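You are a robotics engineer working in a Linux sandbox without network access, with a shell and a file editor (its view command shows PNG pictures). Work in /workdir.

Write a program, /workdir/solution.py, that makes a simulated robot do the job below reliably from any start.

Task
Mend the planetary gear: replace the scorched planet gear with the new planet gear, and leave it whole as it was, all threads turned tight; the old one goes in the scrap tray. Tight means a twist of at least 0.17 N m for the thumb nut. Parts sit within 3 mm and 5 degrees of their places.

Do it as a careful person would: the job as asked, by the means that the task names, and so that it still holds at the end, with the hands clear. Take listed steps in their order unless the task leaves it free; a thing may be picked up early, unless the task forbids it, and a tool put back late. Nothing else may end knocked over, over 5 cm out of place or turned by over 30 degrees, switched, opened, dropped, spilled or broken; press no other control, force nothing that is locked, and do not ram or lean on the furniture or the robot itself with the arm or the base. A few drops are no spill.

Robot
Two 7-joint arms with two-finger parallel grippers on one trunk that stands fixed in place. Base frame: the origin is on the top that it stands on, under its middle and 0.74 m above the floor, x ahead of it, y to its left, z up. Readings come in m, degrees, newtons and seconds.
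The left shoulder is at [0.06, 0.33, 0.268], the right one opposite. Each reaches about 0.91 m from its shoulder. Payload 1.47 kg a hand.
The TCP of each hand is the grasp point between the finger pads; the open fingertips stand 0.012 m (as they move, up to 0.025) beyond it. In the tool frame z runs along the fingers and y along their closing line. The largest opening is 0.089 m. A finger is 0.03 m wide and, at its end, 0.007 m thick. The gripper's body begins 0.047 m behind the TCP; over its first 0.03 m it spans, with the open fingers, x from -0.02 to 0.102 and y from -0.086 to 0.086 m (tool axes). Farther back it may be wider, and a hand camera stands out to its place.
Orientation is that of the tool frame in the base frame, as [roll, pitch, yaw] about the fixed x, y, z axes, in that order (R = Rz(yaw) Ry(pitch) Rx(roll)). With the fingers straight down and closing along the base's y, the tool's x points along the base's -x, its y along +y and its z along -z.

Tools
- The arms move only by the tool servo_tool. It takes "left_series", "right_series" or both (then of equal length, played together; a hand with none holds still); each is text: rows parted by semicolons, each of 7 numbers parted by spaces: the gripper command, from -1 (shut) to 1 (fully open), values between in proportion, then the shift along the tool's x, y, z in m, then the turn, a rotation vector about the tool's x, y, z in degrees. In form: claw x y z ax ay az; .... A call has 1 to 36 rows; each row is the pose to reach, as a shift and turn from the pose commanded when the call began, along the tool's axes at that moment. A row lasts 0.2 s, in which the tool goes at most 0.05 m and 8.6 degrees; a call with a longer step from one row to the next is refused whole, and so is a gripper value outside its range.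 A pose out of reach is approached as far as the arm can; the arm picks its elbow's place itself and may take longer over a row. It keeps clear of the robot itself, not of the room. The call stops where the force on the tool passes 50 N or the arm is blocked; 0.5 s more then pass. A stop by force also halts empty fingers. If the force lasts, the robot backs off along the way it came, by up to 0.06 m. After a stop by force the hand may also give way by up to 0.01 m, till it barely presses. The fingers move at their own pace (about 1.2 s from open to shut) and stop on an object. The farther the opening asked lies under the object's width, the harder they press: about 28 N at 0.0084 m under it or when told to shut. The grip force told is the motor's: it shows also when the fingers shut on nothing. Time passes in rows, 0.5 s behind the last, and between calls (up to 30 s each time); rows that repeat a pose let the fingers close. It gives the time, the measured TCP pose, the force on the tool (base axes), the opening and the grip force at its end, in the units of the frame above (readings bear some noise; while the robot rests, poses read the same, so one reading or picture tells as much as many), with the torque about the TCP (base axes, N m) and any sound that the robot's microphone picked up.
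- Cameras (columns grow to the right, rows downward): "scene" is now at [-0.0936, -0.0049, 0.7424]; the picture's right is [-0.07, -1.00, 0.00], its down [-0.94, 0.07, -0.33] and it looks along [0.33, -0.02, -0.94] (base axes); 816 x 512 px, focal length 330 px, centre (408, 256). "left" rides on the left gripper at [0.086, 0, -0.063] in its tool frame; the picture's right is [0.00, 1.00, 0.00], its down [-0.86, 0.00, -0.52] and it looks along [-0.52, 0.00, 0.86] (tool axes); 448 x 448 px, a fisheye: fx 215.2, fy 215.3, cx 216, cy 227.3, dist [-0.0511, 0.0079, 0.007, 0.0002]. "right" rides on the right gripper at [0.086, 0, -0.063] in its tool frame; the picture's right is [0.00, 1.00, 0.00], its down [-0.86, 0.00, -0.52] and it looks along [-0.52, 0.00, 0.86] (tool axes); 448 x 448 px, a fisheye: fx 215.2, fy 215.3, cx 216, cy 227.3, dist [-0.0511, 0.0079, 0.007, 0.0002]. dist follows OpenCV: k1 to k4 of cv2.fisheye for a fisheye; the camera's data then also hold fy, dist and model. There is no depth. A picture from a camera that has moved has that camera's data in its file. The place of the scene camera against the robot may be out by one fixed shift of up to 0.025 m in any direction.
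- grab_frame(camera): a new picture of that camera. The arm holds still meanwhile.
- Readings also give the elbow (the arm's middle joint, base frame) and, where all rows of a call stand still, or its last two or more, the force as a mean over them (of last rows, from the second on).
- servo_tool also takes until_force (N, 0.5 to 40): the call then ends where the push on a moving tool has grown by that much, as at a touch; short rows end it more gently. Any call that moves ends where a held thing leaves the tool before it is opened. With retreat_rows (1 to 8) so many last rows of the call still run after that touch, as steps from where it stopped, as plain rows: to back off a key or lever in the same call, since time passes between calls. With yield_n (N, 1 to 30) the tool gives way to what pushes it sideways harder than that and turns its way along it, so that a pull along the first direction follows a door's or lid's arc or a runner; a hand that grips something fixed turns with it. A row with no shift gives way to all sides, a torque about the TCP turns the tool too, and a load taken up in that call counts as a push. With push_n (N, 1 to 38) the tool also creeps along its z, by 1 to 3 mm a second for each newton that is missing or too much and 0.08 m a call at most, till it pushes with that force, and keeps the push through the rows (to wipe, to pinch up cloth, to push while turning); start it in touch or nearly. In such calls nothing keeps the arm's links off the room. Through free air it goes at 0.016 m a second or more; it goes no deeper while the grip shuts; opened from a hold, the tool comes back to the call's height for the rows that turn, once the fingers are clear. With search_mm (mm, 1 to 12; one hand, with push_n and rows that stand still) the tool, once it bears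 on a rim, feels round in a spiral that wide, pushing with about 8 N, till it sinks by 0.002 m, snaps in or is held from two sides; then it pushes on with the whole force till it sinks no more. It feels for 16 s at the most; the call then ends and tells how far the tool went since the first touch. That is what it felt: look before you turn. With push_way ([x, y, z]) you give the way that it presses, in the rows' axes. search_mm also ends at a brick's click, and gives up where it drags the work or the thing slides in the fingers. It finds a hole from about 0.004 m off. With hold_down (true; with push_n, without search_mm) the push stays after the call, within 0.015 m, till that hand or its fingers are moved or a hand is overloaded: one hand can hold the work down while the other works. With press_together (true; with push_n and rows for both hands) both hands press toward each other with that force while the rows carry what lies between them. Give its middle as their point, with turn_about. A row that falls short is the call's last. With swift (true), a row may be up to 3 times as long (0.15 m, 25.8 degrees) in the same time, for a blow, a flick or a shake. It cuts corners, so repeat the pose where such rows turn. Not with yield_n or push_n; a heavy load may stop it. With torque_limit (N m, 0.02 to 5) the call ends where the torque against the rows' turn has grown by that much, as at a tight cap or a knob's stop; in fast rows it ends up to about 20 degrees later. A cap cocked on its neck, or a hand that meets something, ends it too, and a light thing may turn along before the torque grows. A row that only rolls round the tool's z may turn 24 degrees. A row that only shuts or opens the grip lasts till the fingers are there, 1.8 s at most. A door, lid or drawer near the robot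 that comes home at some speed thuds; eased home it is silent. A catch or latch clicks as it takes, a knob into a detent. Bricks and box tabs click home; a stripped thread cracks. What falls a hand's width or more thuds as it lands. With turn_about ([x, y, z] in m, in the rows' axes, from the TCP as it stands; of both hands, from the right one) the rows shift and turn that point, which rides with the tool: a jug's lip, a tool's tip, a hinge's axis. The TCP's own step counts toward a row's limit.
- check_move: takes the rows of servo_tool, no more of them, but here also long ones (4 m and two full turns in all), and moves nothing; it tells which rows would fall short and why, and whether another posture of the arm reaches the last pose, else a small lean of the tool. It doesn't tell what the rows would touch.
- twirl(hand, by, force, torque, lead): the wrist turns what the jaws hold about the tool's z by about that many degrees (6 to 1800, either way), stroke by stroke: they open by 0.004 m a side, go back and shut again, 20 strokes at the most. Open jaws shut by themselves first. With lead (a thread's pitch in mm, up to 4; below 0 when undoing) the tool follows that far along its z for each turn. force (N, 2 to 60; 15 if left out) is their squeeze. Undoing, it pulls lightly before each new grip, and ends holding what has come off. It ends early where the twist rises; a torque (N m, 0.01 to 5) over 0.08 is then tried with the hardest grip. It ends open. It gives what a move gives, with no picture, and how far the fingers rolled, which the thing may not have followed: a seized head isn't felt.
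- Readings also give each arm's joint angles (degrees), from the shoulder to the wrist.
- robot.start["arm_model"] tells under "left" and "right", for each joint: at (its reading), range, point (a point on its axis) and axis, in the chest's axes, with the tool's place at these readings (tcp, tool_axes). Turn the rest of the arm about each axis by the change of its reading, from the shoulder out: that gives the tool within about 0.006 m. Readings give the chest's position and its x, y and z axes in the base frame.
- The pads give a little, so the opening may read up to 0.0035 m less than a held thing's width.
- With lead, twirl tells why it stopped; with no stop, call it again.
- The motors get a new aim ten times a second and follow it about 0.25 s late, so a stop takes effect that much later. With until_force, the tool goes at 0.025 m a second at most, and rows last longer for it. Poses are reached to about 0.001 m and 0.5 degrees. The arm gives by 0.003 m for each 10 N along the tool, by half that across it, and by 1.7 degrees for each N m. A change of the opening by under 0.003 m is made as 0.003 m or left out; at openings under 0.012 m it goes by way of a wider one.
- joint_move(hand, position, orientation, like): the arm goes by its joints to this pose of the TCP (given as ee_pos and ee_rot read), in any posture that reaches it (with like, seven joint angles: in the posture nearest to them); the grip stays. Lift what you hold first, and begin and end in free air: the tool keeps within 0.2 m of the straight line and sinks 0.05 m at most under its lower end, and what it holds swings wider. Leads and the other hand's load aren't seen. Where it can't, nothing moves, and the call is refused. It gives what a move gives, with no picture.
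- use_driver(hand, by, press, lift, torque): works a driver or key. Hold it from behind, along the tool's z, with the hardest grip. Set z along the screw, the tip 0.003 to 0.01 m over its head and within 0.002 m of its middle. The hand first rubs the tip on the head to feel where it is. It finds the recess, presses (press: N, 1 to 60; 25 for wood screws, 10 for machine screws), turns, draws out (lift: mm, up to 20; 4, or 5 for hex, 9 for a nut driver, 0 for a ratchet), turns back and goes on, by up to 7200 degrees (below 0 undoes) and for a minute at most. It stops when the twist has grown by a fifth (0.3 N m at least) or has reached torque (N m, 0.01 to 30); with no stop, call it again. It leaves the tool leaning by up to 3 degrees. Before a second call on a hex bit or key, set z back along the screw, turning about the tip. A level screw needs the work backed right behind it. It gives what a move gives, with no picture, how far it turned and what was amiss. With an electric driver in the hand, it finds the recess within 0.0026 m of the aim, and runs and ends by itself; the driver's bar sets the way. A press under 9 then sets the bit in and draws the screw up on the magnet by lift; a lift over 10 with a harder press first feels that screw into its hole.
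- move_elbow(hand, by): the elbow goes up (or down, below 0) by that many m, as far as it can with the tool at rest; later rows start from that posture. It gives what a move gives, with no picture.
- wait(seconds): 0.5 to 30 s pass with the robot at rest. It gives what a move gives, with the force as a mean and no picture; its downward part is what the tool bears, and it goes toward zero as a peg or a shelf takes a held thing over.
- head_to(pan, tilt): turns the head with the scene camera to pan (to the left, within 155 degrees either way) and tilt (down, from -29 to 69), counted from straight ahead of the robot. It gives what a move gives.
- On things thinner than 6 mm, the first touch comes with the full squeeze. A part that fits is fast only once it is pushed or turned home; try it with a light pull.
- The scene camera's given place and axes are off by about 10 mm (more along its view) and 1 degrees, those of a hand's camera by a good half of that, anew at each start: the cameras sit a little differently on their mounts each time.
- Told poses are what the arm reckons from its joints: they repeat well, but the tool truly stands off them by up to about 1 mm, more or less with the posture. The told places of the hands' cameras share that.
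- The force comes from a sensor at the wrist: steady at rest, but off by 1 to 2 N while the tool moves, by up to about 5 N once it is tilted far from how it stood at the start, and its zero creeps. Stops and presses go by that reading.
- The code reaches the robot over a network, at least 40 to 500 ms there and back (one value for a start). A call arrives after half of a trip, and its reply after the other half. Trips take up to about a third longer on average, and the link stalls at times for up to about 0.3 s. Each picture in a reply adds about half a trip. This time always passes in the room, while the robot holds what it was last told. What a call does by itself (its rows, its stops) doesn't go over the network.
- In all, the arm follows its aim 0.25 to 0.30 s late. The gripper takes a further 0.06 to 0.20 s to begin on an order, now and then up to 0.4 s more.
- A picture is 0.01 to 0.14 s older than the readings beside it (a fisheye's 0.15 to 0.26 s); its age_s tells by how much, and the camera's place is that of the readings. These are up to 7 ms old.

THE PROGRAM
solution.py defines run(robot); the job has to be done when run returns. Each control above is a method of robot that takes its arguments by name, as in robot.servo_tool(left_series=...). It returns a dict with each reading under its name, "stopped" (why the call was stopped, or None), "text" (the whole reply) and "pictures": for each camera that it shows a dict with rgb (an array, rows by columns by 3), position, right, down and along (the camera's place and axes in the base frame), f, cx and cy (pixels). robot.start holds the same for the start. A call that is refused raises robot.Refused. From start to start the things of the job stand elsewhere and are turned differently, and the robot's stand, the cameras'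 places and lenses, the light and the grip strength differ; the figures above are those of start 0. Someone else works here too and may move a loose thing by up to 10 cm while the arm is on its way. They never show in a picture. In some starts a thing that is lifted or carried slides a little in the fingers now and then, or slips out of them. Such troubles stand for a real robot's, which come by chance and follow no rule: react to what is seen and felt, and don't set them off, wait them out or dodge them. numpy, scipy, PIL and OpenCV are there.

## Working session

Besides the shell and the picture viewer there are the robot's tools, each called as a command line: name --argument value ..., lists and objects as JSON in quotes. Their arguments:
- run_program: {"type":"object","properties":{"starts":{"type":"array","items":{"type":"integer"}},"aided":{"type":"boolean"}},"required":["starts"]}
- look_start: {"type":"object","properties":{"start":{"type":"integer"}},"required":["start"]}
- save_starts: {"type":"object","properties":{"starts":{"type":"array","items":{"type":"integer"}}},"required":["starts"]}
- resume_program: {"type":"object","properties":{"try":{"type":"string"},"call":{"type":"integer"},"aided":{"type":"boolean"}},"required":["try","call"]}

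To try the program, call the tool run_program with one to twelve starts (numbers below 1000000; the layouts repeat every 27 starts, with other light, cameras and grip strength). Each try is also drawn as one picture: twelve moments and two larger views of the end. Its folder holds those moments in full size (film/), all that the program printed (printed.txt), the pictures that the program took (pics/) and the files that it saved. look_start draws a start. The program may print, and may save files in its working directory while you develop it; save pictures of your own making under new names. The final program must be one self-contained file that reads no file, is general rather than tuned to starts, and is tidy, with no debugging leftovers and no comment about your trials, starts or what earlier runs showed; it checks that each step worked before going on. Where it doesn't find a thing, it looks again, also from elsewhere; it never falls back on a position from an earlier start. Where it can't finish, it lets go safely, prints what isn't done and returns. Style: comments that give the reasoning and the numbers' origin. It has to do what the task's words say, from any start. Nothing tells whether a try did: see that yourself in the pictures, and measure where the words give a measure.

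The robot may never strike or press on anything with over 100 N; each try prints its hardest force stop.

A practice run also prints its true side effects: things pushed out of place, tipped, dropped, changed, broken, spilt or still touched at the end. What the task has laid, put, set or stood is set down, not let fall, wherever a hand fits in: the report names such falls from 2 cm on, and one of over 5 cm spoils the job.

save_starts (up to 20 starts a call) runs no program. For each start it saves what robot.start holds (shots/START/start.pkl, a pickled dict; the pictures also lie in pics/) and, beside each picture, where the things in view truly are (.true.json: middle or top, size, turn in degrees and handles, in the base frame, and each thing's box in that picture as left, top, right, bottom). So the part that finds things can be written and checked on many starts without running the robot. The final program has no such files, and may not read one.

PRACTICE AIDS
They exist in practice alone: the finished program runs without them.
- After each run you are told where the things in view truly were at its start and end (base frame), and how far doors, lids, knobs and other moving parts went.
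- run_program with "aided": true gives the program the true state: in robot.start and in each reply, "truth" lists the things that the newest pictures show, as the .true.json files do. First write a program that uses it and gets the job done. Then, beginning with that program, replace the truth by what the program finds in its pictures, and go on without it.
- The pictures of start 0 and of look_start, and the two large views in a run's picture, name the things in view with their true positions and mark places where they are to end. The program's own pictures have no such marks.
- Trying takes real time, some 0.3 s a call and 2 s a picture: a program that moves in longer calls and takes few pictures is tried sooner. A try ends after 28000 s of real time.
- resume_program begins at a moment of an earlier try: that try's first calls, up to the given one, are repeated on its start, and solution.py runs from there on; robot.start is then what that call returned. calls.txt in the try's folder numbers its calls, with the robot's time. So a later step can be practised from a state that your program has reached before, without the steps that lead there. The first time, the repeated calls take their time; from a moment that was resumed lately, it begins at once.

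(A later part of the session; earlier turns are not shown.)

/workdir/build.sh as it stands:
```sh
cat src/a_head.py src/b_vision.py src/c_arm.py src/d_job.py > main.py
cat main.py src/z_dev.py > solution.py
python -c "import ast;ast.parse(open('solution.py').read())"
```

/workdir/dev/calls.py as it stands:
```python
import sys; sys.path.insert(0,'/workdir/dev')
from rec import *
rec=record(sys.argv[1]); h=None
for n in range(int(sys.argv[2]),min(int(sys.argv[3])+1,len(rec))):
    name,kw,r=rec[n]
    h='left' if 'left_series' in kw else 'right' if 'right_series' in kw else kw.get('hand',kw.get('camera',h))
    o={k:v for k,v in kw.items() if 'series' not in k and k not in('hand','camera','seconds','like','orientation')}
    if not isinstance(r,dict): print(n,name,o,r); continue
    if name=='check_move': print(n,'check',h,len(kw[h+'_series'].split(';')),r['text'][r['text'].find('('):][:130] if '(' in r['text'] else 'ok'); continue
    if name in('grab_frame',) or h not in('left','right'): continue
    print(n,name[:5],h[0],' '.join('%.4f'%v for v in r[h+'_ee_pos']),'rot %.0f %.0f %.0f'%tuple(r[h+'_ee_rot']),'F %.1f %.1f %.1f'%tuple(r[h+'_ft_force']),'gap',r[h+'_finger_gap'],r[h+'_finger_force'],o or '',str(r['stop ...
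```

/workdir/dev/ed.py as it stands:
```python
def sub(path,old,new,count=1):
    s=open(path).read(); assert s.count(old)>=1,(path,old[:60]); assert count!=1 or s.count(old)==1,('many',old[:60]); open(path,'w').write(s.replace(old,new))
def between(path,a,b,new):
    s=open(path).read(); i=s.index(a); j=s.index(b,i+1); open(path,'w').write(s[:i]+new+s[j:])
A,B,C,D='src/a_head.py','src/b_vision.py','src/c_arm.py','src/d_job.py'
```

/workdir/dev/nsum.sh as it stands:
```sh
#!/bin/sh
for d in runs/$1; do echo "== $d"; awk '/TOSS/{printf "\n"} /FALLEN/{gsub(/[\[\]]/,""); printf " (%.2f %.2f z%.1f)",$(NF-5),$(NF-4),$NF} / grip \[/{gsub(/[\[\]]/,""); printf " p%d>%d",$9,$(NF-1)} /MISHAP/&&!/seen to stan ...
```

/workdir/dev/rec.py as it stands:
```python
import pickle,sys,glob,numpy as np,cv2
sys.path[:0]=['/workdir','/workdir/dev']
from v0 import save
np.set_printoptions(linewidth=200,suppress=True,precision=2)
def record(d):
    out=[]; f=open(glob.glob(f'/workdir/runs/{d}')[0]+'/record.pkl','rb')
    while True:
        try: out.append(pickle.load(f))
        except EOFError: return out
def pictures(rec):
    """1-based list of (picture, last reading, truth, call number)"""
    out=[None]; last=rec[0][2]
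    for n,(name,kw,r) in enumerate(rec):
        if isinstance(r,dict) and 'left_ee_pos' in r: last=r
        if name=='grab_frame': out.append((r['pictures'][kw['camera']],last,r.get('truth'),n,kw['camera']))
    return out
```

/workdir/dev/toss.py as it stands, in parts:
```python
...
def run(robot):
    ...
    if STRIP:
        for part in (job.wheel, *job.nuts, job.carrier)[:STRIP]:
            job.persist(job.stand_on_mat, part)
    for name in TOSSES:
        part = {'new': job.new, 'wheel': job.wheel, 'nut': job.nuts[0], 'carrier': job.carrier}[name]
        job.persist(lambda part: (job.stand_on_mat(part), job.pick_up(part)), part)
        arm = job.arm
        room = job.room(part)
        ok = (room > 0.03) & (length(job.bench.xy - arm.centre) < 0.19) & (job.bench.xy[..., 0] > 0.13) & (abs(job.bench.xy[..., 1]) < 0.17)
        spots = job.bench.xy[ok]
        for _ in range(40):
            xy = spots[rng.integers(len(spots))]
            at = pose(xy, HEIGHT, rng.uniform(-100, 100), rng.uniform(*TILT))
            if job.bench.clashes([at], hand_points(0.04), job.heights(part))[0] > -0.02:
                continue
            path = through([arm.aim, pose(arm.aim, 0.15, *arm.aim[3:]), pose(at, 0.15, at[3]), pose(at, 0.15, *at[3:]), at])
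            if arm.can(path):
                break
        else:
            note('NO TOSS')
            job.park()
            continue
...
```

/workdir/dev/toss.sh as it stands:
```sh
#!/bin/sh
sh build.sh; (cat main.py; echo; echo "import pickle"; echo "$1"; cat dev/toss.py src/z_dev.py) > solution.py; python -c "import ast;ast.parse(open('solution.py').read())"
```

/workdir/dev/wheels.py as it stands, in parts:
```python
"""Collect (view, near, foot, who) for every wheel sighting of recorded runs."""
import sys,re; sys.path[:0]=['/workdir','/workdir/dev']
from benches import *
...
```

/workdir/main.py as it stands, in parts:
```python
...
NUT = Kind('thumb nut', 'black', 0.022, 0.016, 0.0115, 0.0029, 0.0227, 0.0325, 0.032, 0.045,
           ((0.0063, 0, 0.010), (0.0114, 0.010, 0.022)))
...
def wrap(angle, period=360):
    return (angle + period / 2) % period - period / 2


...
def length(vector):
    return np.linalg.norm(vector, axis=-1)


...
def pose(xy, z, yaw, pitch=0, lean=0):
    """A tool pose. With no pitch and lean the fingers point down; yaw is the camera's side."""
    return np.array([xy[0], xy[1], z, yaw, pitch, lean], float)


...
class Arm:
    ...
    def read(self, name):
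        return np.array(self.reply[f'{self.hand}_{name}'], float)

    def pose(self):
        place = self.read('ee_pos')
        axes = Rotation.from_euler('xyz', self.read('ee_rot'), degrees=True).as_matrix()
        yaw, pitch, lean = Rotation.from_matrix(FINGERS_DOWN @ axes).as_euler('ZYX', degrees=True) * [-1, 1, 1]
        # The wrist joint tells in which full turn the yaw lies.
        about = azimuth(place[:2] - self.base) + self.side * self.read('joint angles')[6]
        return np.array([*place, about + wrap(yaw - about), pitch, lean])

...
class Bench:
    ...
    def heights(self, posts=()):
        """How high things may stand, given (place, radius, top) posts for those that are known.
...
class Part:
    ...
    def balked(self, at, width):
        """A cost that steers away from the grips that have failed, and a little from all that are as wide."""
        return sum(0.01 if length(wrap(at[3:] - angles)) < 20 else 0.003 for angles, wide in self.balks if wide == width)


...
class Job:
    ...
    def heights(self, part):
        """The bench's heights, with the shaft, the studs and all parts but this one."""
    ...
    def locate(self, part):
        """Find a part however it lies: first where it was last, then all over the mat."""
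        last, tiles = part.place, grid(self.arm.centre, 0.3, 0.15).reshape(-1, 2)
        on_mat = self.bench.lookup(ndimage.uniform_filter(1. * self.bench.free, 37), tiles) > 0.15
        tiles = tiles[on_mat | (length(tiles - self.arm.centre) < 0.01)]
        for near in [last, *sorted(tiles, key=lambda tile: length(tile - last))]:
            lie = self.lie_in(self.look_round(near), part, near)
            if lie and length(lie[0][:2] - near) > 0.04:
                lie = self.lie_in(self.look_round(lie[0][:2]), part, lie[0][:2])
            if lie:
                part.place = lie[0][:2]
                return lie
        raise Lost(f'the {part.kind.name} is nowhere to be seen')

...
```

View /tmp/hv.png

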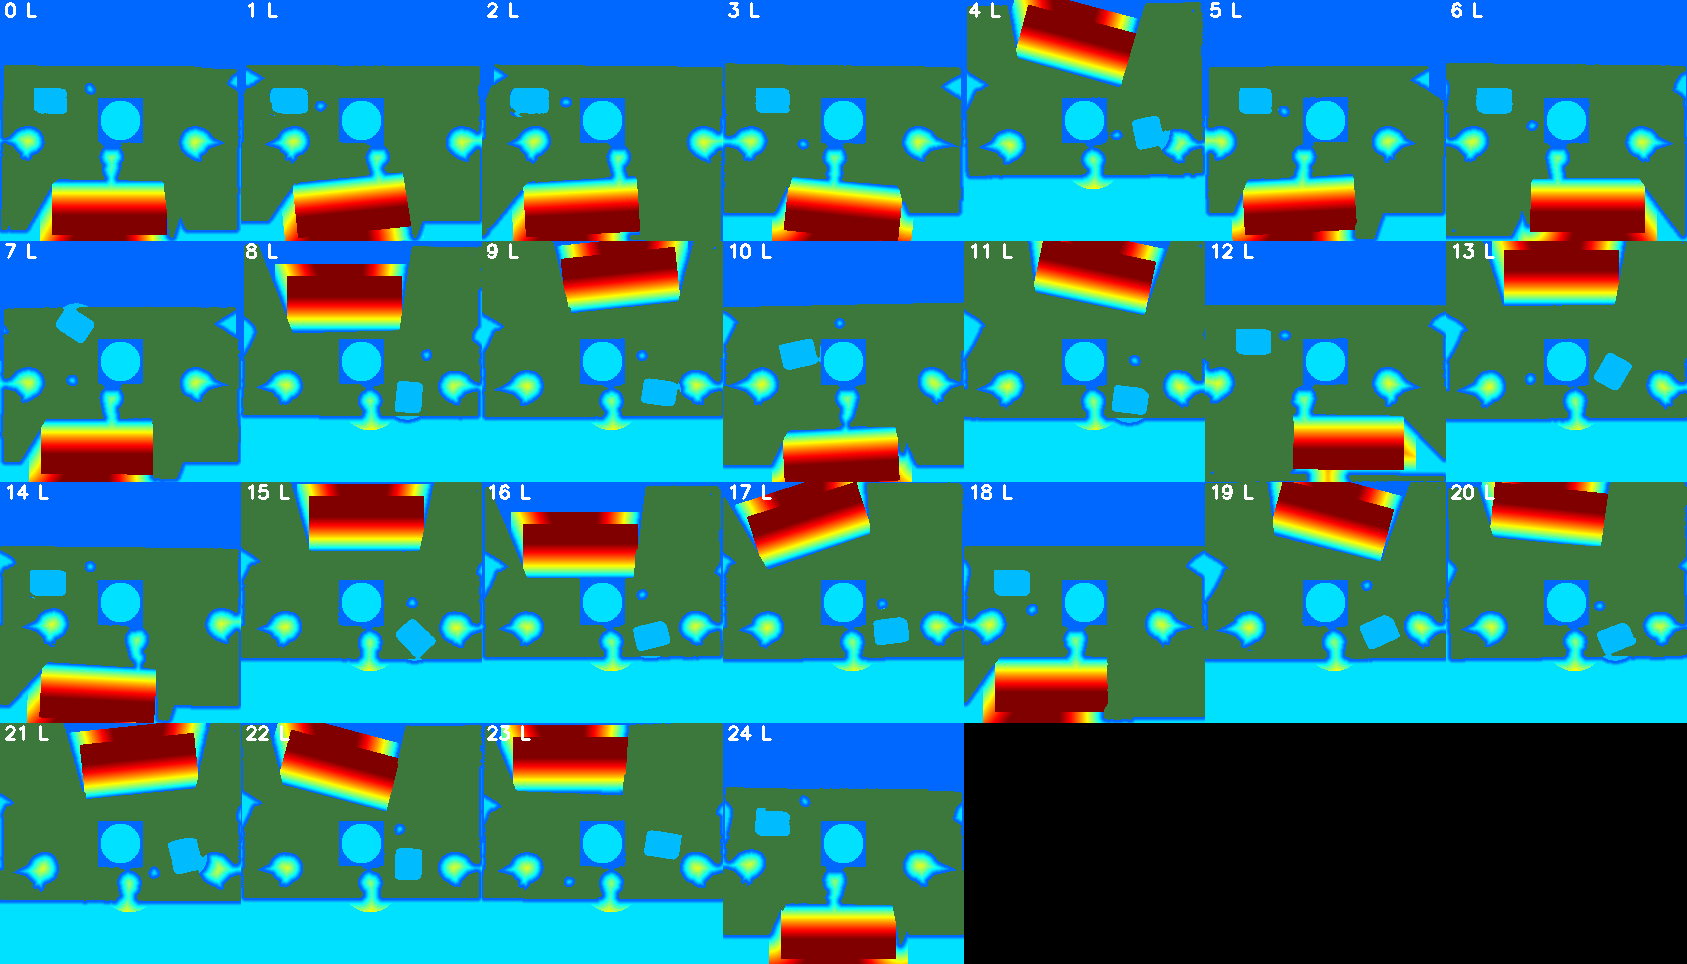

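```bash
cd /workdir && python dev/calls.py 048_start3 974 986; python dev/calls.py 048_start3 1198 1204; python dev/calls.py 048_start3 770 984 | grep "^[0-9]* wait" | awk '{print $1,$4,$5,$6}' | tr '\n' ';'
```

```text
975 check left 12 ok
976 servo l 0.2941 -0.3345 0.1344 rot 180 0 80 F 0.4 0.3 -0.7 gap 0.0888 0.0  
977 wait l 0.2940 -0.3345 0.1348 rot 180 0 80 F 0.3 0.3 -0.8 gap 0.0888 0.0  
979 check left 26 (row 3: the arm would meet the other arm; short by 0.009 m and 2.0 degrees; another posture of the arm reaches the last pose)
980 check left 23 (row 5: the arm would meet the robot's body; short by 0.022 m and 0.0 degrees; another posture of the arm reaches the last pose)
981 check left 24 (row 16: the arm would meet the robot's body; short by 0.004 m and 0.0 degrees; another posture of the arm reaches the last pose)
982 check left 24 ok
983 servo l 0.1441 -0.0345 0.1252 rot -180 0 -4 F 0.8 0.0 -0.9 gap 0.0888 0.0  
984 servo l 0.0926 0.0145 0.1295 rot -180 -1 -80 F 0.6 0.2 -0.6 gap 0.0888 0.0  in row 14 (left hand): the arm was blocked (forearm on somethi
985 servo l 0.0925 0.0145 0.1292 rot -180 -1 -80 F 0.6 0.2 -0.5 gap 0.0888 0.0  
986 servo l 0.0925 0.0145 0.1292 rot -180 -1 -80 F 0.4 0.2 -0.6 gap 0.0888 0.1  
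1198 check left 26 (row 3: the arm would meet the other arm; short by 0.009 m and 2.0 degrees; another posture of the arm reaches the last pose)
1199 check left 23 (row 5: the arm would meet the robot's body; short by 0.022 m and 0.0 degrees; another posture of the arm reaches the last pose)
1200 check left 24 (row 16: the arm would meet the robot's body; short by 0.004 m and 0.0 degrees; another posture of the arm reaches the last pose)
1201 check left 24 ok
1202 servo l 0.1439 -0.0345 0.1245 rot -180 -0 -4 F 0.7 -0.1 -0.2 gap 0.0888 0.1  
1203 servo l 0.0930 0.0157 0.1293 rot -180 -1 -80 F 0.2 0.2 -0.5 gap 0.0888 0.0  in row 14 (left hand): the arm was blocked (forearm on somethi
1204 servo l 0.0928 0.0159 0.1293 rot -180 -1 -80 F 0.5 -0.1 -0.2 gap 0.0888 0.2  
775 0.2710 0.1117 0.1351;779 0.2713 0.1118 0.1351;783 0.2713 0.1117 0.1346;788 0.2937 0.1152 0.1350;792 0.2942 0.1153 0.1351;796 0.2944 0.1154 0.1353;800 0.1441 0.1157 0.1348;804 0.1439 0.1158 0.1349;808 0.1440 0.1152 0.1344;813 0.2934 -0.0345 0.1354;817 0.2942 -0.0348 0.1349;821 0.2943 -0.0348 0.1345;826 0.2944 0.2652 0.1349;830 0.2942 0.2653 0.1349;834 0.2942 0.2652 0.1347;839 0.1437 -0.0349 0.1348;843 0.1436 -0.0349 0.1345;847 0.1441 -0.0349 0.1347;853 0.1565 0.1905 0.1349;859 0.1563 0.1903 0.1350;865 0.1561 0.1904 0.1348;870 -0.0057 0.1159 0.1348;874 -0.0058 0.1157 0.1355;878 -0.0060 0.1153 0.1349;882 0.2940 -0.1848 0.1345;886 0.2937 -0.1849 0.1344;890 0.2939 -0.1853 0.1344;897 0.0436 -0.0347 0.1347;903 0.0446 -0.0349 0.1344;911 0.0941 -0.0344 0.1349;918 0.0441 0.1903 0.1350;926 0.0936 0.1154 0.1350;933 0.0441 0.1902 0.1342;938 0.1436 -0.1845 0.1357;942 0.1436 -0.1853 0.1342;946 0.1433 -0.1846 0.1349;953 0.0435 -0.1466 0.1345;957 -0.0058 -0.1847 0.1350;961 -0.0059 -0.1849 0.1349;969 0.2938 -0.3349 0.1348;973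 0.2938 -0.3352 0.1347;977 0.2940 -0.3345 0.1348;
```

```bash
cd /workdir && cat > /tmp/e3.py <<'EOF'
import sys; sys.path.insert(0,'/workdir/dev')
from ed import *
sub(D, '''        return sum(0.01 if length(wrap(at[3:] - angles)) < 20 else 0.003 for angles, wide in self.balks if wide == width)
''', '''        return sum(0.01 if length(wrap(at[3:] - tried)) < 20 else 0.003 for tried, wide in self.balks if wide == width)
''')
sub(D, '''        tiles = tiles[on_mat | (length(tiles - self.arm.centre) < 0.01)]
''', '''        # Behind the mast the forearm would come low over things that no camera has seen.
        tiles = tiles[on_mat & (tiles[:, 0] > -0.05) | (length(tiles - self.arm.centre) < 0.01)]
''')
sub(D, "first where it was last, then all over the mat.", "first where it was last, then all over the mat in reach.")
EOF
python /tmp/e3.py && sh build.sh && awk 'length>120' main.py; cp -r src old/src_v11 && sh dev/toss.sh "SEED=13; STRIP=2; TOSSES=['nut','new','nut','wheel','nut']; HEIGHT=0.048; TILT=(36,56)" && python - <<'EOF'
s=open('solution.py').read()
old=[l for l in s.split('\n') if l.strip().startswith('ok = (room > 0.03)')][0]
s=s.replace(old,"        ok = (room > 0.012) & (abs(job.bench.off_plate - 0.022) < 0.008) & (job.bench.xy[..., 0] > 0.16) if part.kind is NUT else (room > 0.035) & (length(job.bench.xy - arm.centre) < 0.19) & (job.bench.xy[..., 0] > 0.15) & (abs(job.bench.xy[..., 1]) < 0.17)")
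s=s.replace("at = pose(xy, HEIGHT, rng.uniform(-100, 100)","at = pose(xy, HEIGHT + 0.012 * (part.kind is not NUT), rng.uniform(-100, 100)")
s=s.replace("job.heights(part))[0] > -0.02:","job.heights(part))[0] > -0.004:")
open('solution.py','w').write(s)
EOF
```

```text
(no output)
```

run_program --starts '[9,12,16,7]' --aided true

```text
start 9: the program ran to its end; ended at 742 s after 485 calls; force stops 1, the hardest at 50 N; side effects: none; picture: runs/049_start9/film.png
truly, at the start (base frame, m): ring gear middle [0.155, 0.035, 0.022], turned 0.0 degrees; planet gear middle [0.2, 0.035, 0.026], turned 10.0 degrees; planet gear middle [0.132, 0.074, 0.026], turned 130.0 degrees; planet gear middle [0.177, -0.119, 0.012], turned -37.0 degrees; sun gear middle [0.155, 0.035, 0.045], turned 0.0 degrees; planet carrier middle [0.166, 0.035, 0.049], turned -90.0 degrees; thumb nut middle [0.2, 0.035, 0.056], turned -90.0 degrees; thumb nut middle [0.133, 0.074, 0.056], turned -90.0 degrees; thumb nut middle [0.132, -0.004, 0.056], turned -90.0 degrees; hand wheel middle [0.155, 0.035, 0.078], turned 0.0 degrees; scorched planet gear middle [0.133, -0.004, 0.026], turned -110.0 degrees; scrap top [0.033, -0.184, 0.004], turned -98.0 degrees; leaflet middle [0.459, -0.041, 0.133], turned -84.0 degrees
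truly, at the end (base frame, m): ring gear middle [0.155, 0.035, 0.022], turned 0.0 degrees; planet gear middle [0.2, 0.035, 0.026], turned 10.0 degrees; planet gear middle [0.133, 0.074, 0.026], turned 130.0 degrees; planet gear middle [0.187, -0.109, 0.012], turned 160.0 degrees; sun gear middle [0.155, 0.035, 0.045], turned 0.0 degrees; planet carrier middle [0.166, 0.035, 0.049], turned -90.0 degrees; thumb nut middle [0.2, 0.035, 0.056], turned -90.0 degrees; thumb nut middle [0.133, 0.074, 0.056], turned -91.0 degrees; thumb nut middle [0.115, -0.101, 0.011], turned -42.0 degrees; hand wheel middle [0.275, -0.109, 0.014], turned 13.0 degrees; scorched planet gear middle [0.133, -0.004, 0.026], turned -110.0 degrees; scrap top [0.033, -0.184, 0.004], turned -98.0 degrees; leaflet middle [0.419, -0.935, 0.133], turned -90.0 degrees; vacuum gauge middle [0.21, -0.81, 0.018], turned -90.0 degrees; wheel middle [0.094, 0.86, 0.025], turned 0.0 degrees; spacer middle [0.105, 0.79, 0.027], turned -90.0 degrees

start 12: the program ran to its end; ended at 878 s after 593 calls; force stops 2, the hardest at 68 N; side effects: none; picture: runs/049_start12/film.png
truly, at the start (base frame, m): ring gear middle [0.145, -0.085, 0.022], turned -180.0 degrees; planet gear middle [0.1, -0.085, 0.026], turned -170.0 degrees; planet gear middle [0.168, -0.124, 0.026], turned -50.0 degrees; planet gear middle [0.245, 0.072, 0.012], turned -49.0 degrees; sun gear middle [0.145, -0.085, 0.045], turned -180.0 degrees; planet carrier middle [0.134, -0.085, 0.049], turned 90.0 degrees; thumb nut middle [0.1, -0.085, 0.056], turned 90.0 degrees; thumb nut middle [0.167, -0.124, 0.056], turned 90.0 degrees; thumb nut middle [0.168, -0.046, 0.056], turned 90.0 degrees; hand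 wheel middle [0.145, -0.085, 0.078], turned -180.0 degrees; scorched planet gear middle [0.167, -0.046, 0.026], turned 70.0 degrees; scrap top [0.22, 0.19, 0.004], turned 90.0 degrees; scrap tray middle [0.22, 0.19, 0.012], turned 90.0 degrees
truly, at the end (base frame, m): ring gear middle [0.145, -0.085, 0.022], turned -180.0 degrees; planet gear middle [0.1, -0.085, 0.026], turned -170.0 degrees; planet gear middle [0.167, -0.124, 0.026], turned -50.0 degrees; planet gear middle [0.204, 0.056, 0.012], turned -8.0 degrees; sun gear middle [0.145, -0.085, 0.045], turned 180.0 degrees; planet carrier middle [0.134, -0.085, 0.049], turned 90.0 degrees; thumb nut middle [0.1, -0.085, 0.056], turned 90.0 degrees; thumb nut middle [0.167, -0.124, 0.056], turned 90.0 degrees; thumb nut middle [0.297, -0.037, 0.011], turned -44.0 degrees; hand wheel middle [0.298, -0.121, 0.014], turned -107.0 degrees; scorched planet gear middle [0.167, -0.046, 0.026], turned 70.0 degrees; scrap top [0.22, 0.19, 0.004], turned 90.0 degrees; wheel middle [0.206, -0.91, 0.025], turned 180.0 degrees; spacer middle [0.195, -0.84, 0.027], turned 90.0 degrees; spacer middle [0.195, -0.8, 0.027], turned 90.0 degrees; spacer middle [0.195, -0.76, 0.027], turned 90.0 degrees

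start 16: the program ran to its end; ended at 1562 s after 1420 calls; force stops 5, the hardest at 50 N; side effects: none; picture: runs/049_start16/film.png
truly, at the start (base frame, m): ring gear middle [0.155, 0.035, 0.022], turned 0.0 degrees; planet gear middle [0.2, 0.035, 0.026], turned 10.0 degrees; planet gear middle [0.132, 0.074, 0.026], turned 130.0 degrees; planet gear middle [0.185, -0.12, 0.012], turned -139.0 degrees; sun gear middle [0.155, 0.035, 0.045], turned 0.0 degrees; planet carrier middle [0.166, 0.035, 0.049], turned -90.0 degrees; thumb nut middle [0.2, 0.035, 0.056], turned -90.0 degrees; thumb nut middle [0.133, 0.074, 0.056], turned -90.0 degrees; thumb nut middle [0.132, -0.004, 0.056], turned -90.0 degrees; hand wheel middle [0.155, 0.035, 0.078], turned 0.0 degrees; scorched planet gear middle [0.133, -0.004, 0.026], turned -110.0 degrees; scrap top [0.022, -0.155, 0.004], turned -76.0 degrees; leaflet middle [0.349, 0.121, 0.133], turned -90.0 degrees
truly, at the end (base frame, m): ring gear middle [0.155, 0.035, 0.022], turned 0.0 degrees; planet gear middle [0.2, 0.035, 0.026], turned 10.0 degrees; planet gear middle [0.133, 0.074, 0.026], turned 130.0 degrees; planet gear middle [0.183, -0.1, 0.012], turned -42.0 degrees; sun gear middle [0.155, 0.035, 0.045], turned 0.0 degrees; planet carrier middle [0.166, 0.035, 0.049], turned -90.0 degrees; thumb nut middle [0.2, 0.035, 0.056], turned -90.0 degrees; thumb nut middle [0.133, 0.074, 0.056], turned -90.0 degrees; thumb nut middle [0.245, -0.198, 0.011], turned -7.0 degrees; hand wheel middle [0.111, -0.103, 0.014], turned 125.0 degrees; scorched planet gear middle [0.133, -0.004, 0.026], turned -110.0 degrees; scrap top [0.023, -0.16, 0.004], turned -78.0 degrees; leaflet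 middle [0.419, -0.935, 0.133], turned -90.0 degrees; vacuum gauge middle [0.21, -0.81, 0.018], turned -90.0 degrees; brass thumb nut middle [0.18, 0.865, 0.007], turned -90.0 degrees; wheel middle [0.094, 0.86, 0.025], turned 0.0 degrees

start 7: the program ran to its end; ended at 1170 s after 733 calls; force stops 0; side effects: none; picture: runs/049_start7/film.png
truly, at the start (base frame, m): ring gear middle [0.145, -0.035, 0.022], turned -180.0 degrees; planet gear middle [0.1, -0.035, 0.026], turned -170.0 degrees; planet gear middle [0.168, -0.074, 0.026], turned -50.0 degrees; planet gear middle [0.07, 0.156, 0.012], turned -170.0 degrees; sun gear middle [0.145, -0.035, 0.045], turned -180.0 degrees; planet carrier middle [0.134, -0.035, 0.049], turned 90.0 degrees; thumb nut middle [0.1, -0.035, 0.056], turned 90.0 degrees; thumb nut middle [0.167, -0.074, 0.056], turned 90.0 degrees; thumb nut middle [0.168, 0.004, 0.056], turned 90.0 degrees; hand wheel middle [0.145, -0.035, 0.078], turned -180.0 degrees; scorched planet gear middle [0.167, 0.004, 0.026], turned 70.0 degrees; scrap top [0.288, 0.141, 0.004], turned 57.0 degrees; scrap tray middle [0.288, 0.141, 0.012], turned 57.0 degrees
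truly, at the end (base frame, m): ring gear middle [0.145, -0.035, 0.022], turned -180.0 degrees; planet gear middle [0.1, -0.035, 0.026], turned -170.0 degrees; planet gear middle [0.168, -0.074, 0.026], turned -50.0 degrees; planet gear middle [0.278, 0.029, 0.012], turned -130.0 degrees; sun gear middle [0.145, -0.035, 0.045], turned -180.0 degrees; planet carrier middle [0.134, -0.035, 0.049], turned 90.0 degrees; thumb nut middle [0.1, -0.035, 0.056], turned 90.0 degrees; thumb nut middle [0.167, -0.074, 0.056], turned 90.0 degrees; thumb nut middle [0.248, 0.05, 0.011], turned 0.0 degrees; hand wheel middle [0.296, -0.034, 0.014], turned -180.0 degrees; scorched planet gear middle [0.167, 0.004, 0.026], turned 70.0 degrees; scrap top [0.289, 0.142, 0.004], turned 57.0 degrees; wheel middle [0.206, -0.86, 0.025], turned 180.0 degrees; spacer middle [0.195, -0.79, 0.027], turned 90.0 degrees; wheel chock middle [0.205, -0.86, 0.004], turned 90.0 degrees; gear motor middle [0.285, -0.857, 0.01], turned -90.0 degrees
```

```bash
cd /workdir; sh dev/nsum.sh '049_*' | cut -c1-900; for s in 9 12 16; do echo == $s; grep -B3 -A2 "STOPPED.*passed its limit" runs/049_start$s/log.txt | grep -v margin | cut -c1-190; done
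```

```text
== runs/049_start12
 !! 216s c129 p21 STOPPED servo_tool stopped in row 18 (right hand): the force on the tool passed its limit at 68 N (the readings are from after the stop); the commanded pose is now the measured on !! 216s c129 p21 toss trouble Trouble('stopped in row 18 (right hand): the force on the tool passed its limit at 68 N (the readings are from after the stop); the commanded pose is now the me
 !! 217s c130 p21 STOPPED servo_tool stopped in row 1 (right hand): the force on the tool passed its limit at 50 N (the readings are from after the stop); the commanded pose is now the measured one (0.26 -0.19 z0.0) p0>60 (0.30 -0.01 z0.0) p50>-25 (0.30 -0.00 z1.0) p0>0 OK 128s
 (0.19 0.07 z1.0) p0>0 OK 40s
 (0.25 0.04 z-1.0) p-12>60 (0.30 0.04 z0.4) p-12>51 (0.29 0.03 z1.0) p0>0 OK 126s
 (0.28 -0.06 z-1.0) p-12>60 (0.31 -0.13 z0.5) p25>-31 (0.30 -0.06 z1.0) p0>0 OK 136s
 (0.26 -0.16 z0.4) p12>60 (0.30 0.00 z1.0) p0>0 OK 86s
== runs/049_start16

 (0.21 0.15 z-1.0) p12>-25 (0.26 -0.20 z-1.0) p-12>60 (0.33 -0.22 z0.0) p-12>60 (0.33 -0.23 z1.0) p0>0 OK 202s
 (0.23 -0.16 z1.0) p0>0 OK 44s
 (0.14 0.14 z0.4) p12>60 {the hand met something on it} (0.14 0.14 z0.4) p12>60 (0.34 -0.27 z1.0) p0>0 OK 123s
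 (0.21 0.18 z0.6) p38>-16 {the fingers are empty')} (0.38 -0.20 z-1.0) p0>60 {the arm fell short of its ai} (0.38 -0.20 z-1.0) p-25>60 {the fingers are empty')} (0.38 -0.20 z-1.0) p-12>60 (0.08 -0.10 z0.6) p-12>41 {the hand met something on it} (0.08 -0.10 z0.6) p-12>44 {the hand met something on it} (0.08 -0.10 z0.6) p-25>-42 {the hand met something on it} (0.08 -0.10 z0.6) p-25>-42 {the hand met something on it} (0.08 -0.10 z0.6) p-25>-42 {the arm fell short of its ai} {the left arm did not swing r} !!1236s c1201 p108 STOPPED joint_move stopped (left hand): the force on the tool passed its limit at 50 N (the readings are from after the stop); the commanded pose is now the measured one !!1237s c1202 p108 STOPPED joint_move stopped (left hand): the force on the tool passed its limit at 50 N (the readings are from after the stop); the commanded pose is now the measured one !!1238s c1203 p
 (0.20 0.16 z0.0) p0>60 (0.34 -0.22 z0.0) p0>-25 (0.25 -0.20 z0.4) p50>-13 OK 166s
== runs/049_start7

 (0.19 -0.17 z0.4) p0>60 (0.26 -0.24 z1.0) p0>0 OK 91s
 (0.20 0.11 z0.8) p38>2 OK 44s
 (0.25 0.05 z0.4) p38>-25 {the hand met something on it} (0.25 0.05 z0.0) p-12>60 {the hand met something on it} (0.25 0.05 z0.0) p-12>60 {the hand met something on it} (0.25 0.05 z0.0) p50>-25 {the hand met something on it} (0.25 0.05 z0.0) p0>0 {the hand met something on it} (0.25 0.05 z0.0) p0>0 {the hand met something on it} (0.25 0.05 z0.0) p-12>60 {the hand met something on it} (0.25 0.05 z0.0) p50>-25 {the hand met something on it} (0.25 0.05 z0.0) p0>0 {the hand met something on it} (0.25 0.05 z0.0) p-12>60 {the hand met something on it} (0.25 0.05 z0.0) p0>0 {the hand met something on it} (0.25 0.05 z0.0) p50>-25 {the hand met something on it} (0.25 0.05 z0.0) p0>0 {the hand met something on it}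 (0.25 0.05 z0.0) p50>60 {the hand met something on it} (0.25 0.05 z0.0) p0>0 {the hand met something on it} (0.25 0.05 z0.0) p0>-25 {the hand met something on it} (0.25 0.05 z0.0) p-12>6
== runs/049_start9

 (0.20 0.16 z0.4) p38>-25 (0.11 -0.10 z1.0) p0>0 OK 81s
 (0.30 0.03 z1.0) p0>-2 OK 47s !! 404s c259 p41 STOPPED servo_tool stopped in row 1 (left hand): the force on the tool passed its limit at 50 N (the readings are from after the stop); the commanded pose is now the measured one !! 404s c259 p41 toss trouble Trouble('stopped in row 1 (left hand): the force on the tool passed its limit at 50 N (the readings are from after the stop); the commanded pose is now the meas
 (0.17 0.16 z1.0) p0>0 OK 41s
 (0.29 -0.04 z0.6) p0>54 (0.25 0.23 z1.0) p0>0 OK 117s
 (0.27 0.10 z0.4) p0>60 (0.27 -0.25 z1.0) p0>0 OK 101s
== 9
 397s c255 p41 picked thumb nut expected [0.0001 -0.0000] seen [-0.0007 0.0001]
 404s c259 p41 STOPPED servo_tool stopped in row 1 (left hand): the force on the tool passed its limit at 50 N (the readings are from after the stop); the commanded pose is now the measured 
 404s c259 p41 toss trouble Trouble('stopped in row 1 (left hand): the force on the tool passed its limit at 50 N (the readings are from after the stop); the commanded pose is now the meas
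 404s c259 p41 TOSS thumb nut [0.1951 0.1469 0.0480 63.6 50.4 0.0000]
== 12
 210s c126 p21 picked thumb nut expected [0.0001 -0.0000] seen [-0.0005 -0.0002]
 216s c129 p21 STOPPED servo_tool stopped in row 18 (right hand): the force on the tool passed its limit at 68 N (the readings are from after the stop); the commanded pose is now the measure
 216s c129 p21 toss trouble Trouble('stopped in row 18 (right hand): the force on the tool passed its limit at 68 N (the readings are from after the stop); the commanded pose is now the me
 216s c129 p21 TOSS thumb nut [0.2568 -0.1808 0.0480 -29.9 53.6 0.0000]
 217s c130 p21 STOPPED servo_tool stopped in row 1 (right hand): the force on the tool passed its limit at 50 N (the readings are from after the stop); the commanded pose is now the measured
 236s c146 p24 ratio True 0.8000 0.0000 -1.0000
 236s c146 p24 lying thumb nut [0.2618 -0.1918 0.0110] [-0.95 0.3160 0.0000] 1.7061 0.7478
== 16
1232s c1197 p108 STOPPED joint_move stopped (left hand): the arm was blocked (hand on something outside); the commanded pose is now the measured one
1232s c1197 p108 MISHAP hand wheel Trouble('the left arm did not swing round')
1233s c1198 p108 STOPPED servo_tool stopped in row 1 (left hand): the arm was blocked; the commanded pose is now the measured one
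1236s c1201 p108 STOPPED joint_move stopped (left hand): the force on the tool passed its limit at 50 N (the readings are from after the stop); the commanded pose is now the measured one
1237s c1202 p108 STOPPED joint_move stopped (left hand): the force on the tool passed its limit at 50 N (the readings are from after the stop); the commanded pose is now the measured one
1238s c1203 p108 STOPPED joint_move stopped (left hand): the force on the tool passed its limit at 50 N (the readings are from after the stop); the commanded pose is now the measured one
1240s c1204 p108 STOPPED joint_move stopped (left hand): the force on the tool passed its limit at 50 N (the readings are from after the stop); the commanded pose is now the measured one
1240s c1204 p108 MISHAP hand wheel Trouble('the left arm did not swing round')
1244s c1208 p108 STOPPED joint_move stopped (left hand): the force on the tool passed its limit at 50 N (the readings are from after the stop); the commanded pose is now the measured one
1266s c1223 p111 ratio True 0.8497 0.5000 -0.8425
1266s c1223 p111 lying hand wheel [0.4427 -0.2400 0.0160] [0.85 0.1874 0.50] 1.9456 0.9484
```

```bash
cd /workdir && grep -v "margin\|ratio\|lying\|TRUE" runs/049_start16/log.txt | awk '$1+0>1130 && $1+0<1330' | cut -c1-200; python dev/calls.py 049_start16 1170 1212 | cut -c1-190
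```

```text
1142s c1131 p106 FALLEN hand wheel [0.0760 -0.1000 0.0140] [0.2222 0.78 0.58]
1151s c1137 p106 grip [0.0778 -0.0937 0.0363 -112.5 -25.0 0.0000] 0.0400 [-0.0003 0.0000] -42.0000 0.0390
1173s c1155 p107 over spot hand wheel [0.3345 -0.2344] 0.0000 0.0405
1175s c1156 p107 MISHAP hand wheel OutOfReach('the arm fell short of its aim')
1198s c1173 p108 over spot hand wheel [0.4345 -0.2384] -157.5000 0.0393
1204s c1175 p108 set down hand wheel -0.0023 True
1206s c1177 p108 parked None [0.4337 -0.2390] 44.8000
1206s c1177 p108 MISHAP hand wheel Astray('the hand wheel is not seen to stand where it was put')
1213s c1181 p108 EDGE [0.4322 -0.2366 0.2591 -157.6 0.1000 -0.1000]
1216s c1183 p108 EDGE [0.4360 -0.2231 0.2862 -157.5 0.1000 0.2000]
1218s c1185 p108 EDGE [0.4380 -0.2105 0.3053 -157.5 -0.1000 0.2000]
1221s c1187 p108 EDGE [0.4399 -0.1978 0.3267 -157.4 0.1000 0.4000]
1223s c1189 p108 EDGE [0.4420 -0.1854 0.3424 -157.4 0.2000 0.4000]
1225s c1191 p108 EDGE [0.4416 -0.1730 0.3589 -157.4 0.2000 0.4000]
1229s c1194 p108 STOPPED joint_move stopped (left hand): the arm was blocked; the commanded pose is now the measured one
1230s c1195 p108 STOPPED joint_move stopped (left hand): the arm was blocked (hand on something outside); the commanded pose is now the measured one
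1231s c1196 p108 STOPPED joint_move stopped (left hand): the arm was blocked (hand on something outside); the commanded pose is now the measured one
1232s c1197 p108 STOPPED joint_move stopped (left hand): the arm was blocked (hand on something outside); the commanded pose is now the measured one
1232s c1197 p108 MISHAP hand wheel Trouble('the left arm did not swing round')
1233s c1198 p108 STOPPED servo_tool stopped in row 1 (left hand): the arm was blocked; the commanded pose is now the measured one
1236s c1201 p108 STOPPED joint_move stopped (left hand): the force on the tool passed its limit at 50 N (the readings are from after the stop); the commanded pose is now the measured one
1237s c1202 p108 STOPPED joint_move stopped (left hand): the force on the tool passed its limit at 50 N (the readings are from after the stop); the commanded pose is now the measured one
1238s c1203 p108 STOPPED joint_move stopped (left hand): the force on the tool passed its limit at 50 N (the readings are from after the stop); the commanded pose is now the measured one
1240s c1204 p108 STOPPED joint_move stopped (left hand): the force on the tool passed its limit at 50 N (the readings are from after the stop); the commanded pose is now the measured one
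1240s c1204 p108 MISHAP hand wheel Trouble('the left arm did not swing round')
1244s c1208 p108 STOPPED joint_move stopped (left hand): the force on the tool passed its limit at 50 N (the readings are from after the stop); the commanded pose is now the measured one
1266s c1223 p111 FALLEN hand wheel [0.4427 -0.2400 0.0160] [0.85 0.1874 0.50]
1271s c1225 p111 grip [0.4490 -0.2386 0.0328 11.2 0.0000 0.0000] 0.0277 [0.0113 -0.0000] 59.9941 0.0390
1288s c1234 p112 over spot hand wheel [0.3385 -0.2464] 135.0000 0.0421
1294s c1236 p112 set down hand wheel -0.0016 True
1296s c1238 p112 parked None [0.3389 -0.2464] 167.9500
1296s c1238 p112 MISHAP hand wheel Astray('the hand wheel is not seen to stand where it was put')
1317s c1254 p115 FALLEN hand wheel [0.3399 -0.2464 0.0120] [0.0000 0.0000 1.0]
1322s c1256 p115 grip [0.3399 -0.2464 0.0326 0.0000 0.0000 0.0000] 0.0341 [0.0000 0.0000] 0.0000 0.0390
1170 servo l 0.2792 -0.0865 0.1673 rot 180 42 -157 F -0.2 0.5 0.3 gap 0.0388 28.5  
1171 servo l 0.4331 -0.2389 0.0869 rot 180 42 -158 F -0.5 0.4 0.1 gap 0.0388 28.1  
1172 wait l 0.4335 -0.2388 0.0875 rot 180 42 -158 F -0.1 0.5 0.2 gap 0.0388 27.7  
1174 servo l 0.4340 -0.2389 0.0724 rot 180 42 -158 F -0.3 0.2 0.3 gap 0.0388 27.6 {'until_force': 5} 
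1175 servo l 0.4334 -0.2391 0.0459 rot 180 42 -158 F -0.5 -0.2 1.0 gap 0.0388 28.0 {'until_force': 2} in row 16 (left hand): the force on the tool changed by as muc
1176 servo l 0.4334 -0.2391 0.0459 rot 180 42 -158 F -0.3 0.3 0.4 gap 0.0542 0.1  
1177 servo l 0.4333 -0.2384 0.0862 rot 180 42 -158 F -0.4 0.5 0.1 gap 0.0542 0.1  
1178 servo l 0.4332 -0.2386 0.0859 rot 180 42 -157 F -0.5 0.2 0.6 gap 0.0623 0.1  
1179 servo l 0.4331 -0.2387 0.1244 rot 180 42 -158 F -0.3 0.3 0.2 gap 0.0623 0.0  
1180 servo l 0.4335 -0.2389 0.1233 rot -180 -0 -158 F -0.4 0.3 0.9 gap 0.0623 0.1  
1181 servo l 0.4322 -0.2366 0.2591 rot 180 -0 -158 F -0.5 0.2 0.3 gap 0.0623 0.0  
1182 servo l 0.4363 -0.2251 0.2597 rot 180 -0 -158 F -0.3 0.2 0.1 gap 0.0623 0.1 {'until_force': 5} 
1183 servo l 0.4360 -0.2231 0.2862 rot -180 -0 -158 F -0.4 0.4 0.3 gap 0.0623 0.0  
1184 servo l 0.4383 -0.2121 0.2869 rot -180 0 -158 F -0.1 0.2 0.6 gap 0.0623 0.0 {'until_force': 5} 
1185 servo l 0.4380 -0.2105 0.3053 rot -180 0 -158 F -0.2 0.3 0.2 gap 0.0623 0.0  
1186 servo l 0.4403 -0.1985 0.3055 rot -180 0 -158 F -0.2 0.0 0.3 gap 0.0623 0.2 {'until_force': 5} 
1187 servo l 0.4399 -0.1978 0.3267 rot -180 -0 -157 F -0.3 0.4 0.5 gap 0.0623 0.0  
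1188 servo l 0.4412 -0.1860 0.3263 rot -180 -0 -157 F 0.0 0.2 0.4 gap 0.0623 0.1 {'until_force': 5} 
1189 servo l 0.4420 -0.1854 0.3424 rot -180 -0 -157 F -0.4 0.3 0.3 gap 0.0623 0.0  
1190 servo l 0.4426 -0.1741 0.3419 rot -180 -0 -157 F -0.2 -0.1 0.3 gap 0.0623 0.0 {'until_force': 5} 
1191 servo l 0.4416 -0.1730 0.3589 rot -180 -0 -157 F -0.5 0.3 0.3 gap 0.0623 0.0  
1192 servo l 0.4433 -0.1606 0.3594 rot -180 -0 -157 F -0.1 0.0 0.2 gap 0.0623 0.0 {'until_force': 5} 
1193 servo l 0.4435 -0.1611 0.3704 rot -180 -0 -157 F -0.1 0.2 0.5 gap 0.0623 0.1  
1194 joint l 0.5516 0.1188 0.4071 rot -178 -17 -150 F -1.6 2.1 1.3 gap 0.0623 0.0 {'position': [0.21011504615946203, 0.8902369792476597, 0.38]} (left hand): the arm was blocked; the commande
1195 joint l 0.5495 0.1181 0.4039 rot -179 -17 -150 F -0.1 0.1 0.6 gap 0.0623 0.1 {'position': [0.21011504615946203, 0.8902369792476597, 0.38]} (left hand): the arm was blocked (hand on some
1196 joint l 0.5487 0.1203 0.4039 rot -179 -17 -151 F -0.5 0.1 0.5 gap 0.0623 0.0 {'position': [0.21011504615946203, 0.8902369792476597, 0.38]} (left hand): the arm was blocked (hand on some
1197 joint l 0.5502 0.1293 0.4081 rot -179 -17 -150 F -2.8 3.7 1.5 gap 0.0623 0.0 {'position': [0.21011504615946203, 0.8902369792476597, 0.38]} (left hand): the arm was blocked (hand on some
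1198 servo l 0.5474 0.1207 0.4049 rot -179 -17 -151 F -0.2 0.0 0.4 gap 0.0703 0.0  in row 1 (left hand): the arm was blocked; the commanded pose 
1199 servo l 0.5472 0.1204 0.4048 rot -179 -18 -151 F -0.2 0.3 0.2 gap 0.0703 0.0  
1200 servo l 0.5468 0.1207 0.4044 rot 180 -0 -151 F -0.3 0.1 0.0 gap 0.0703 0.1  
1201 joint l 0.5925 0.2656 0.4015 rot -180 -0 -139 F -0.5 -0.1 0.4 gap 0.0703 0.0 {'position': [0.21011504615946203, 0.8902369792476597, 0.38]} (left hand): the force on the tool passed its 
1202 joint l 0.5931 0.2960 0.4023 rot -179 0 -138 F -1.2 0.3 0.2 gap 0.0703 0.0 {'position': [0.21011504615946203, 0.8902369792476597, 0.38]} (left hand): the force on the tool passed its li
1203 joint l 0.5928 0.3238 0.4034 rot -178 1 -137 F -0.3 0.5 0.1 gap 0.0703 0.1 {'position': [0.21011504615946203, 0.8902369792476597, 0.38]} (left hand): the force on the tool passed its li
1204 joint l 0.5914 0.3663 0.4057 rot -178 2 -134 F -0.4 0.3 0.1 gap 0.0703 0.1 {'position': [0.21011504615946203, 0.8902369792476597, 0.38]} (left hand): the force on the tool passed its li
1205 servo l 0.5897 0.3684 0.4029 rot -178 2 -135 F -7.9 2.3 -2.2 gap 0.0773 0.0  
1206 servo l 0.5897 0.3683 0.4029 rot -178 2 -135 F -8.4 2.1 -2.2 gap 0.0773 0.0  
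1207 servo l 0.5880 0.3681 0.4050 rot -180 0 -135 F -14.8 2.9 -0.4 gap 0.0766 0.1  
1208 joint l 0.5875 0.3963 0.4051 rot -179 1 -134 F -0.4 0.6 -0.2 gap 0.0784 0.0 {'position': [0.21011504615946203, 0.8902369792476597, 0.38]} (left hand): the force on the tool passed its l
1209 joint l 0.2093 0.8908 0.3797 rot -180 0 -75 F -0.3 0.4 0.3 gap 0.0784 0.0 {'position': [0.21011504615946203, 0.8902369792476597, 0.38]} 
1210 joint r 0.2038 0.0341 0.3600 rot 180 -0 -0 F 0.3 0.3 -0.3 gap 0.0577 0.1 {'position': [0.20446450998621257, 0.03357045686867863, 0.36]} 
1211 servo r 0.1545 0.0328 0.2197 rot 180 -0 -0 F -0.4 0.5 -0.5 gap 0.0889 0.0  
1212 check right 17 ok
```

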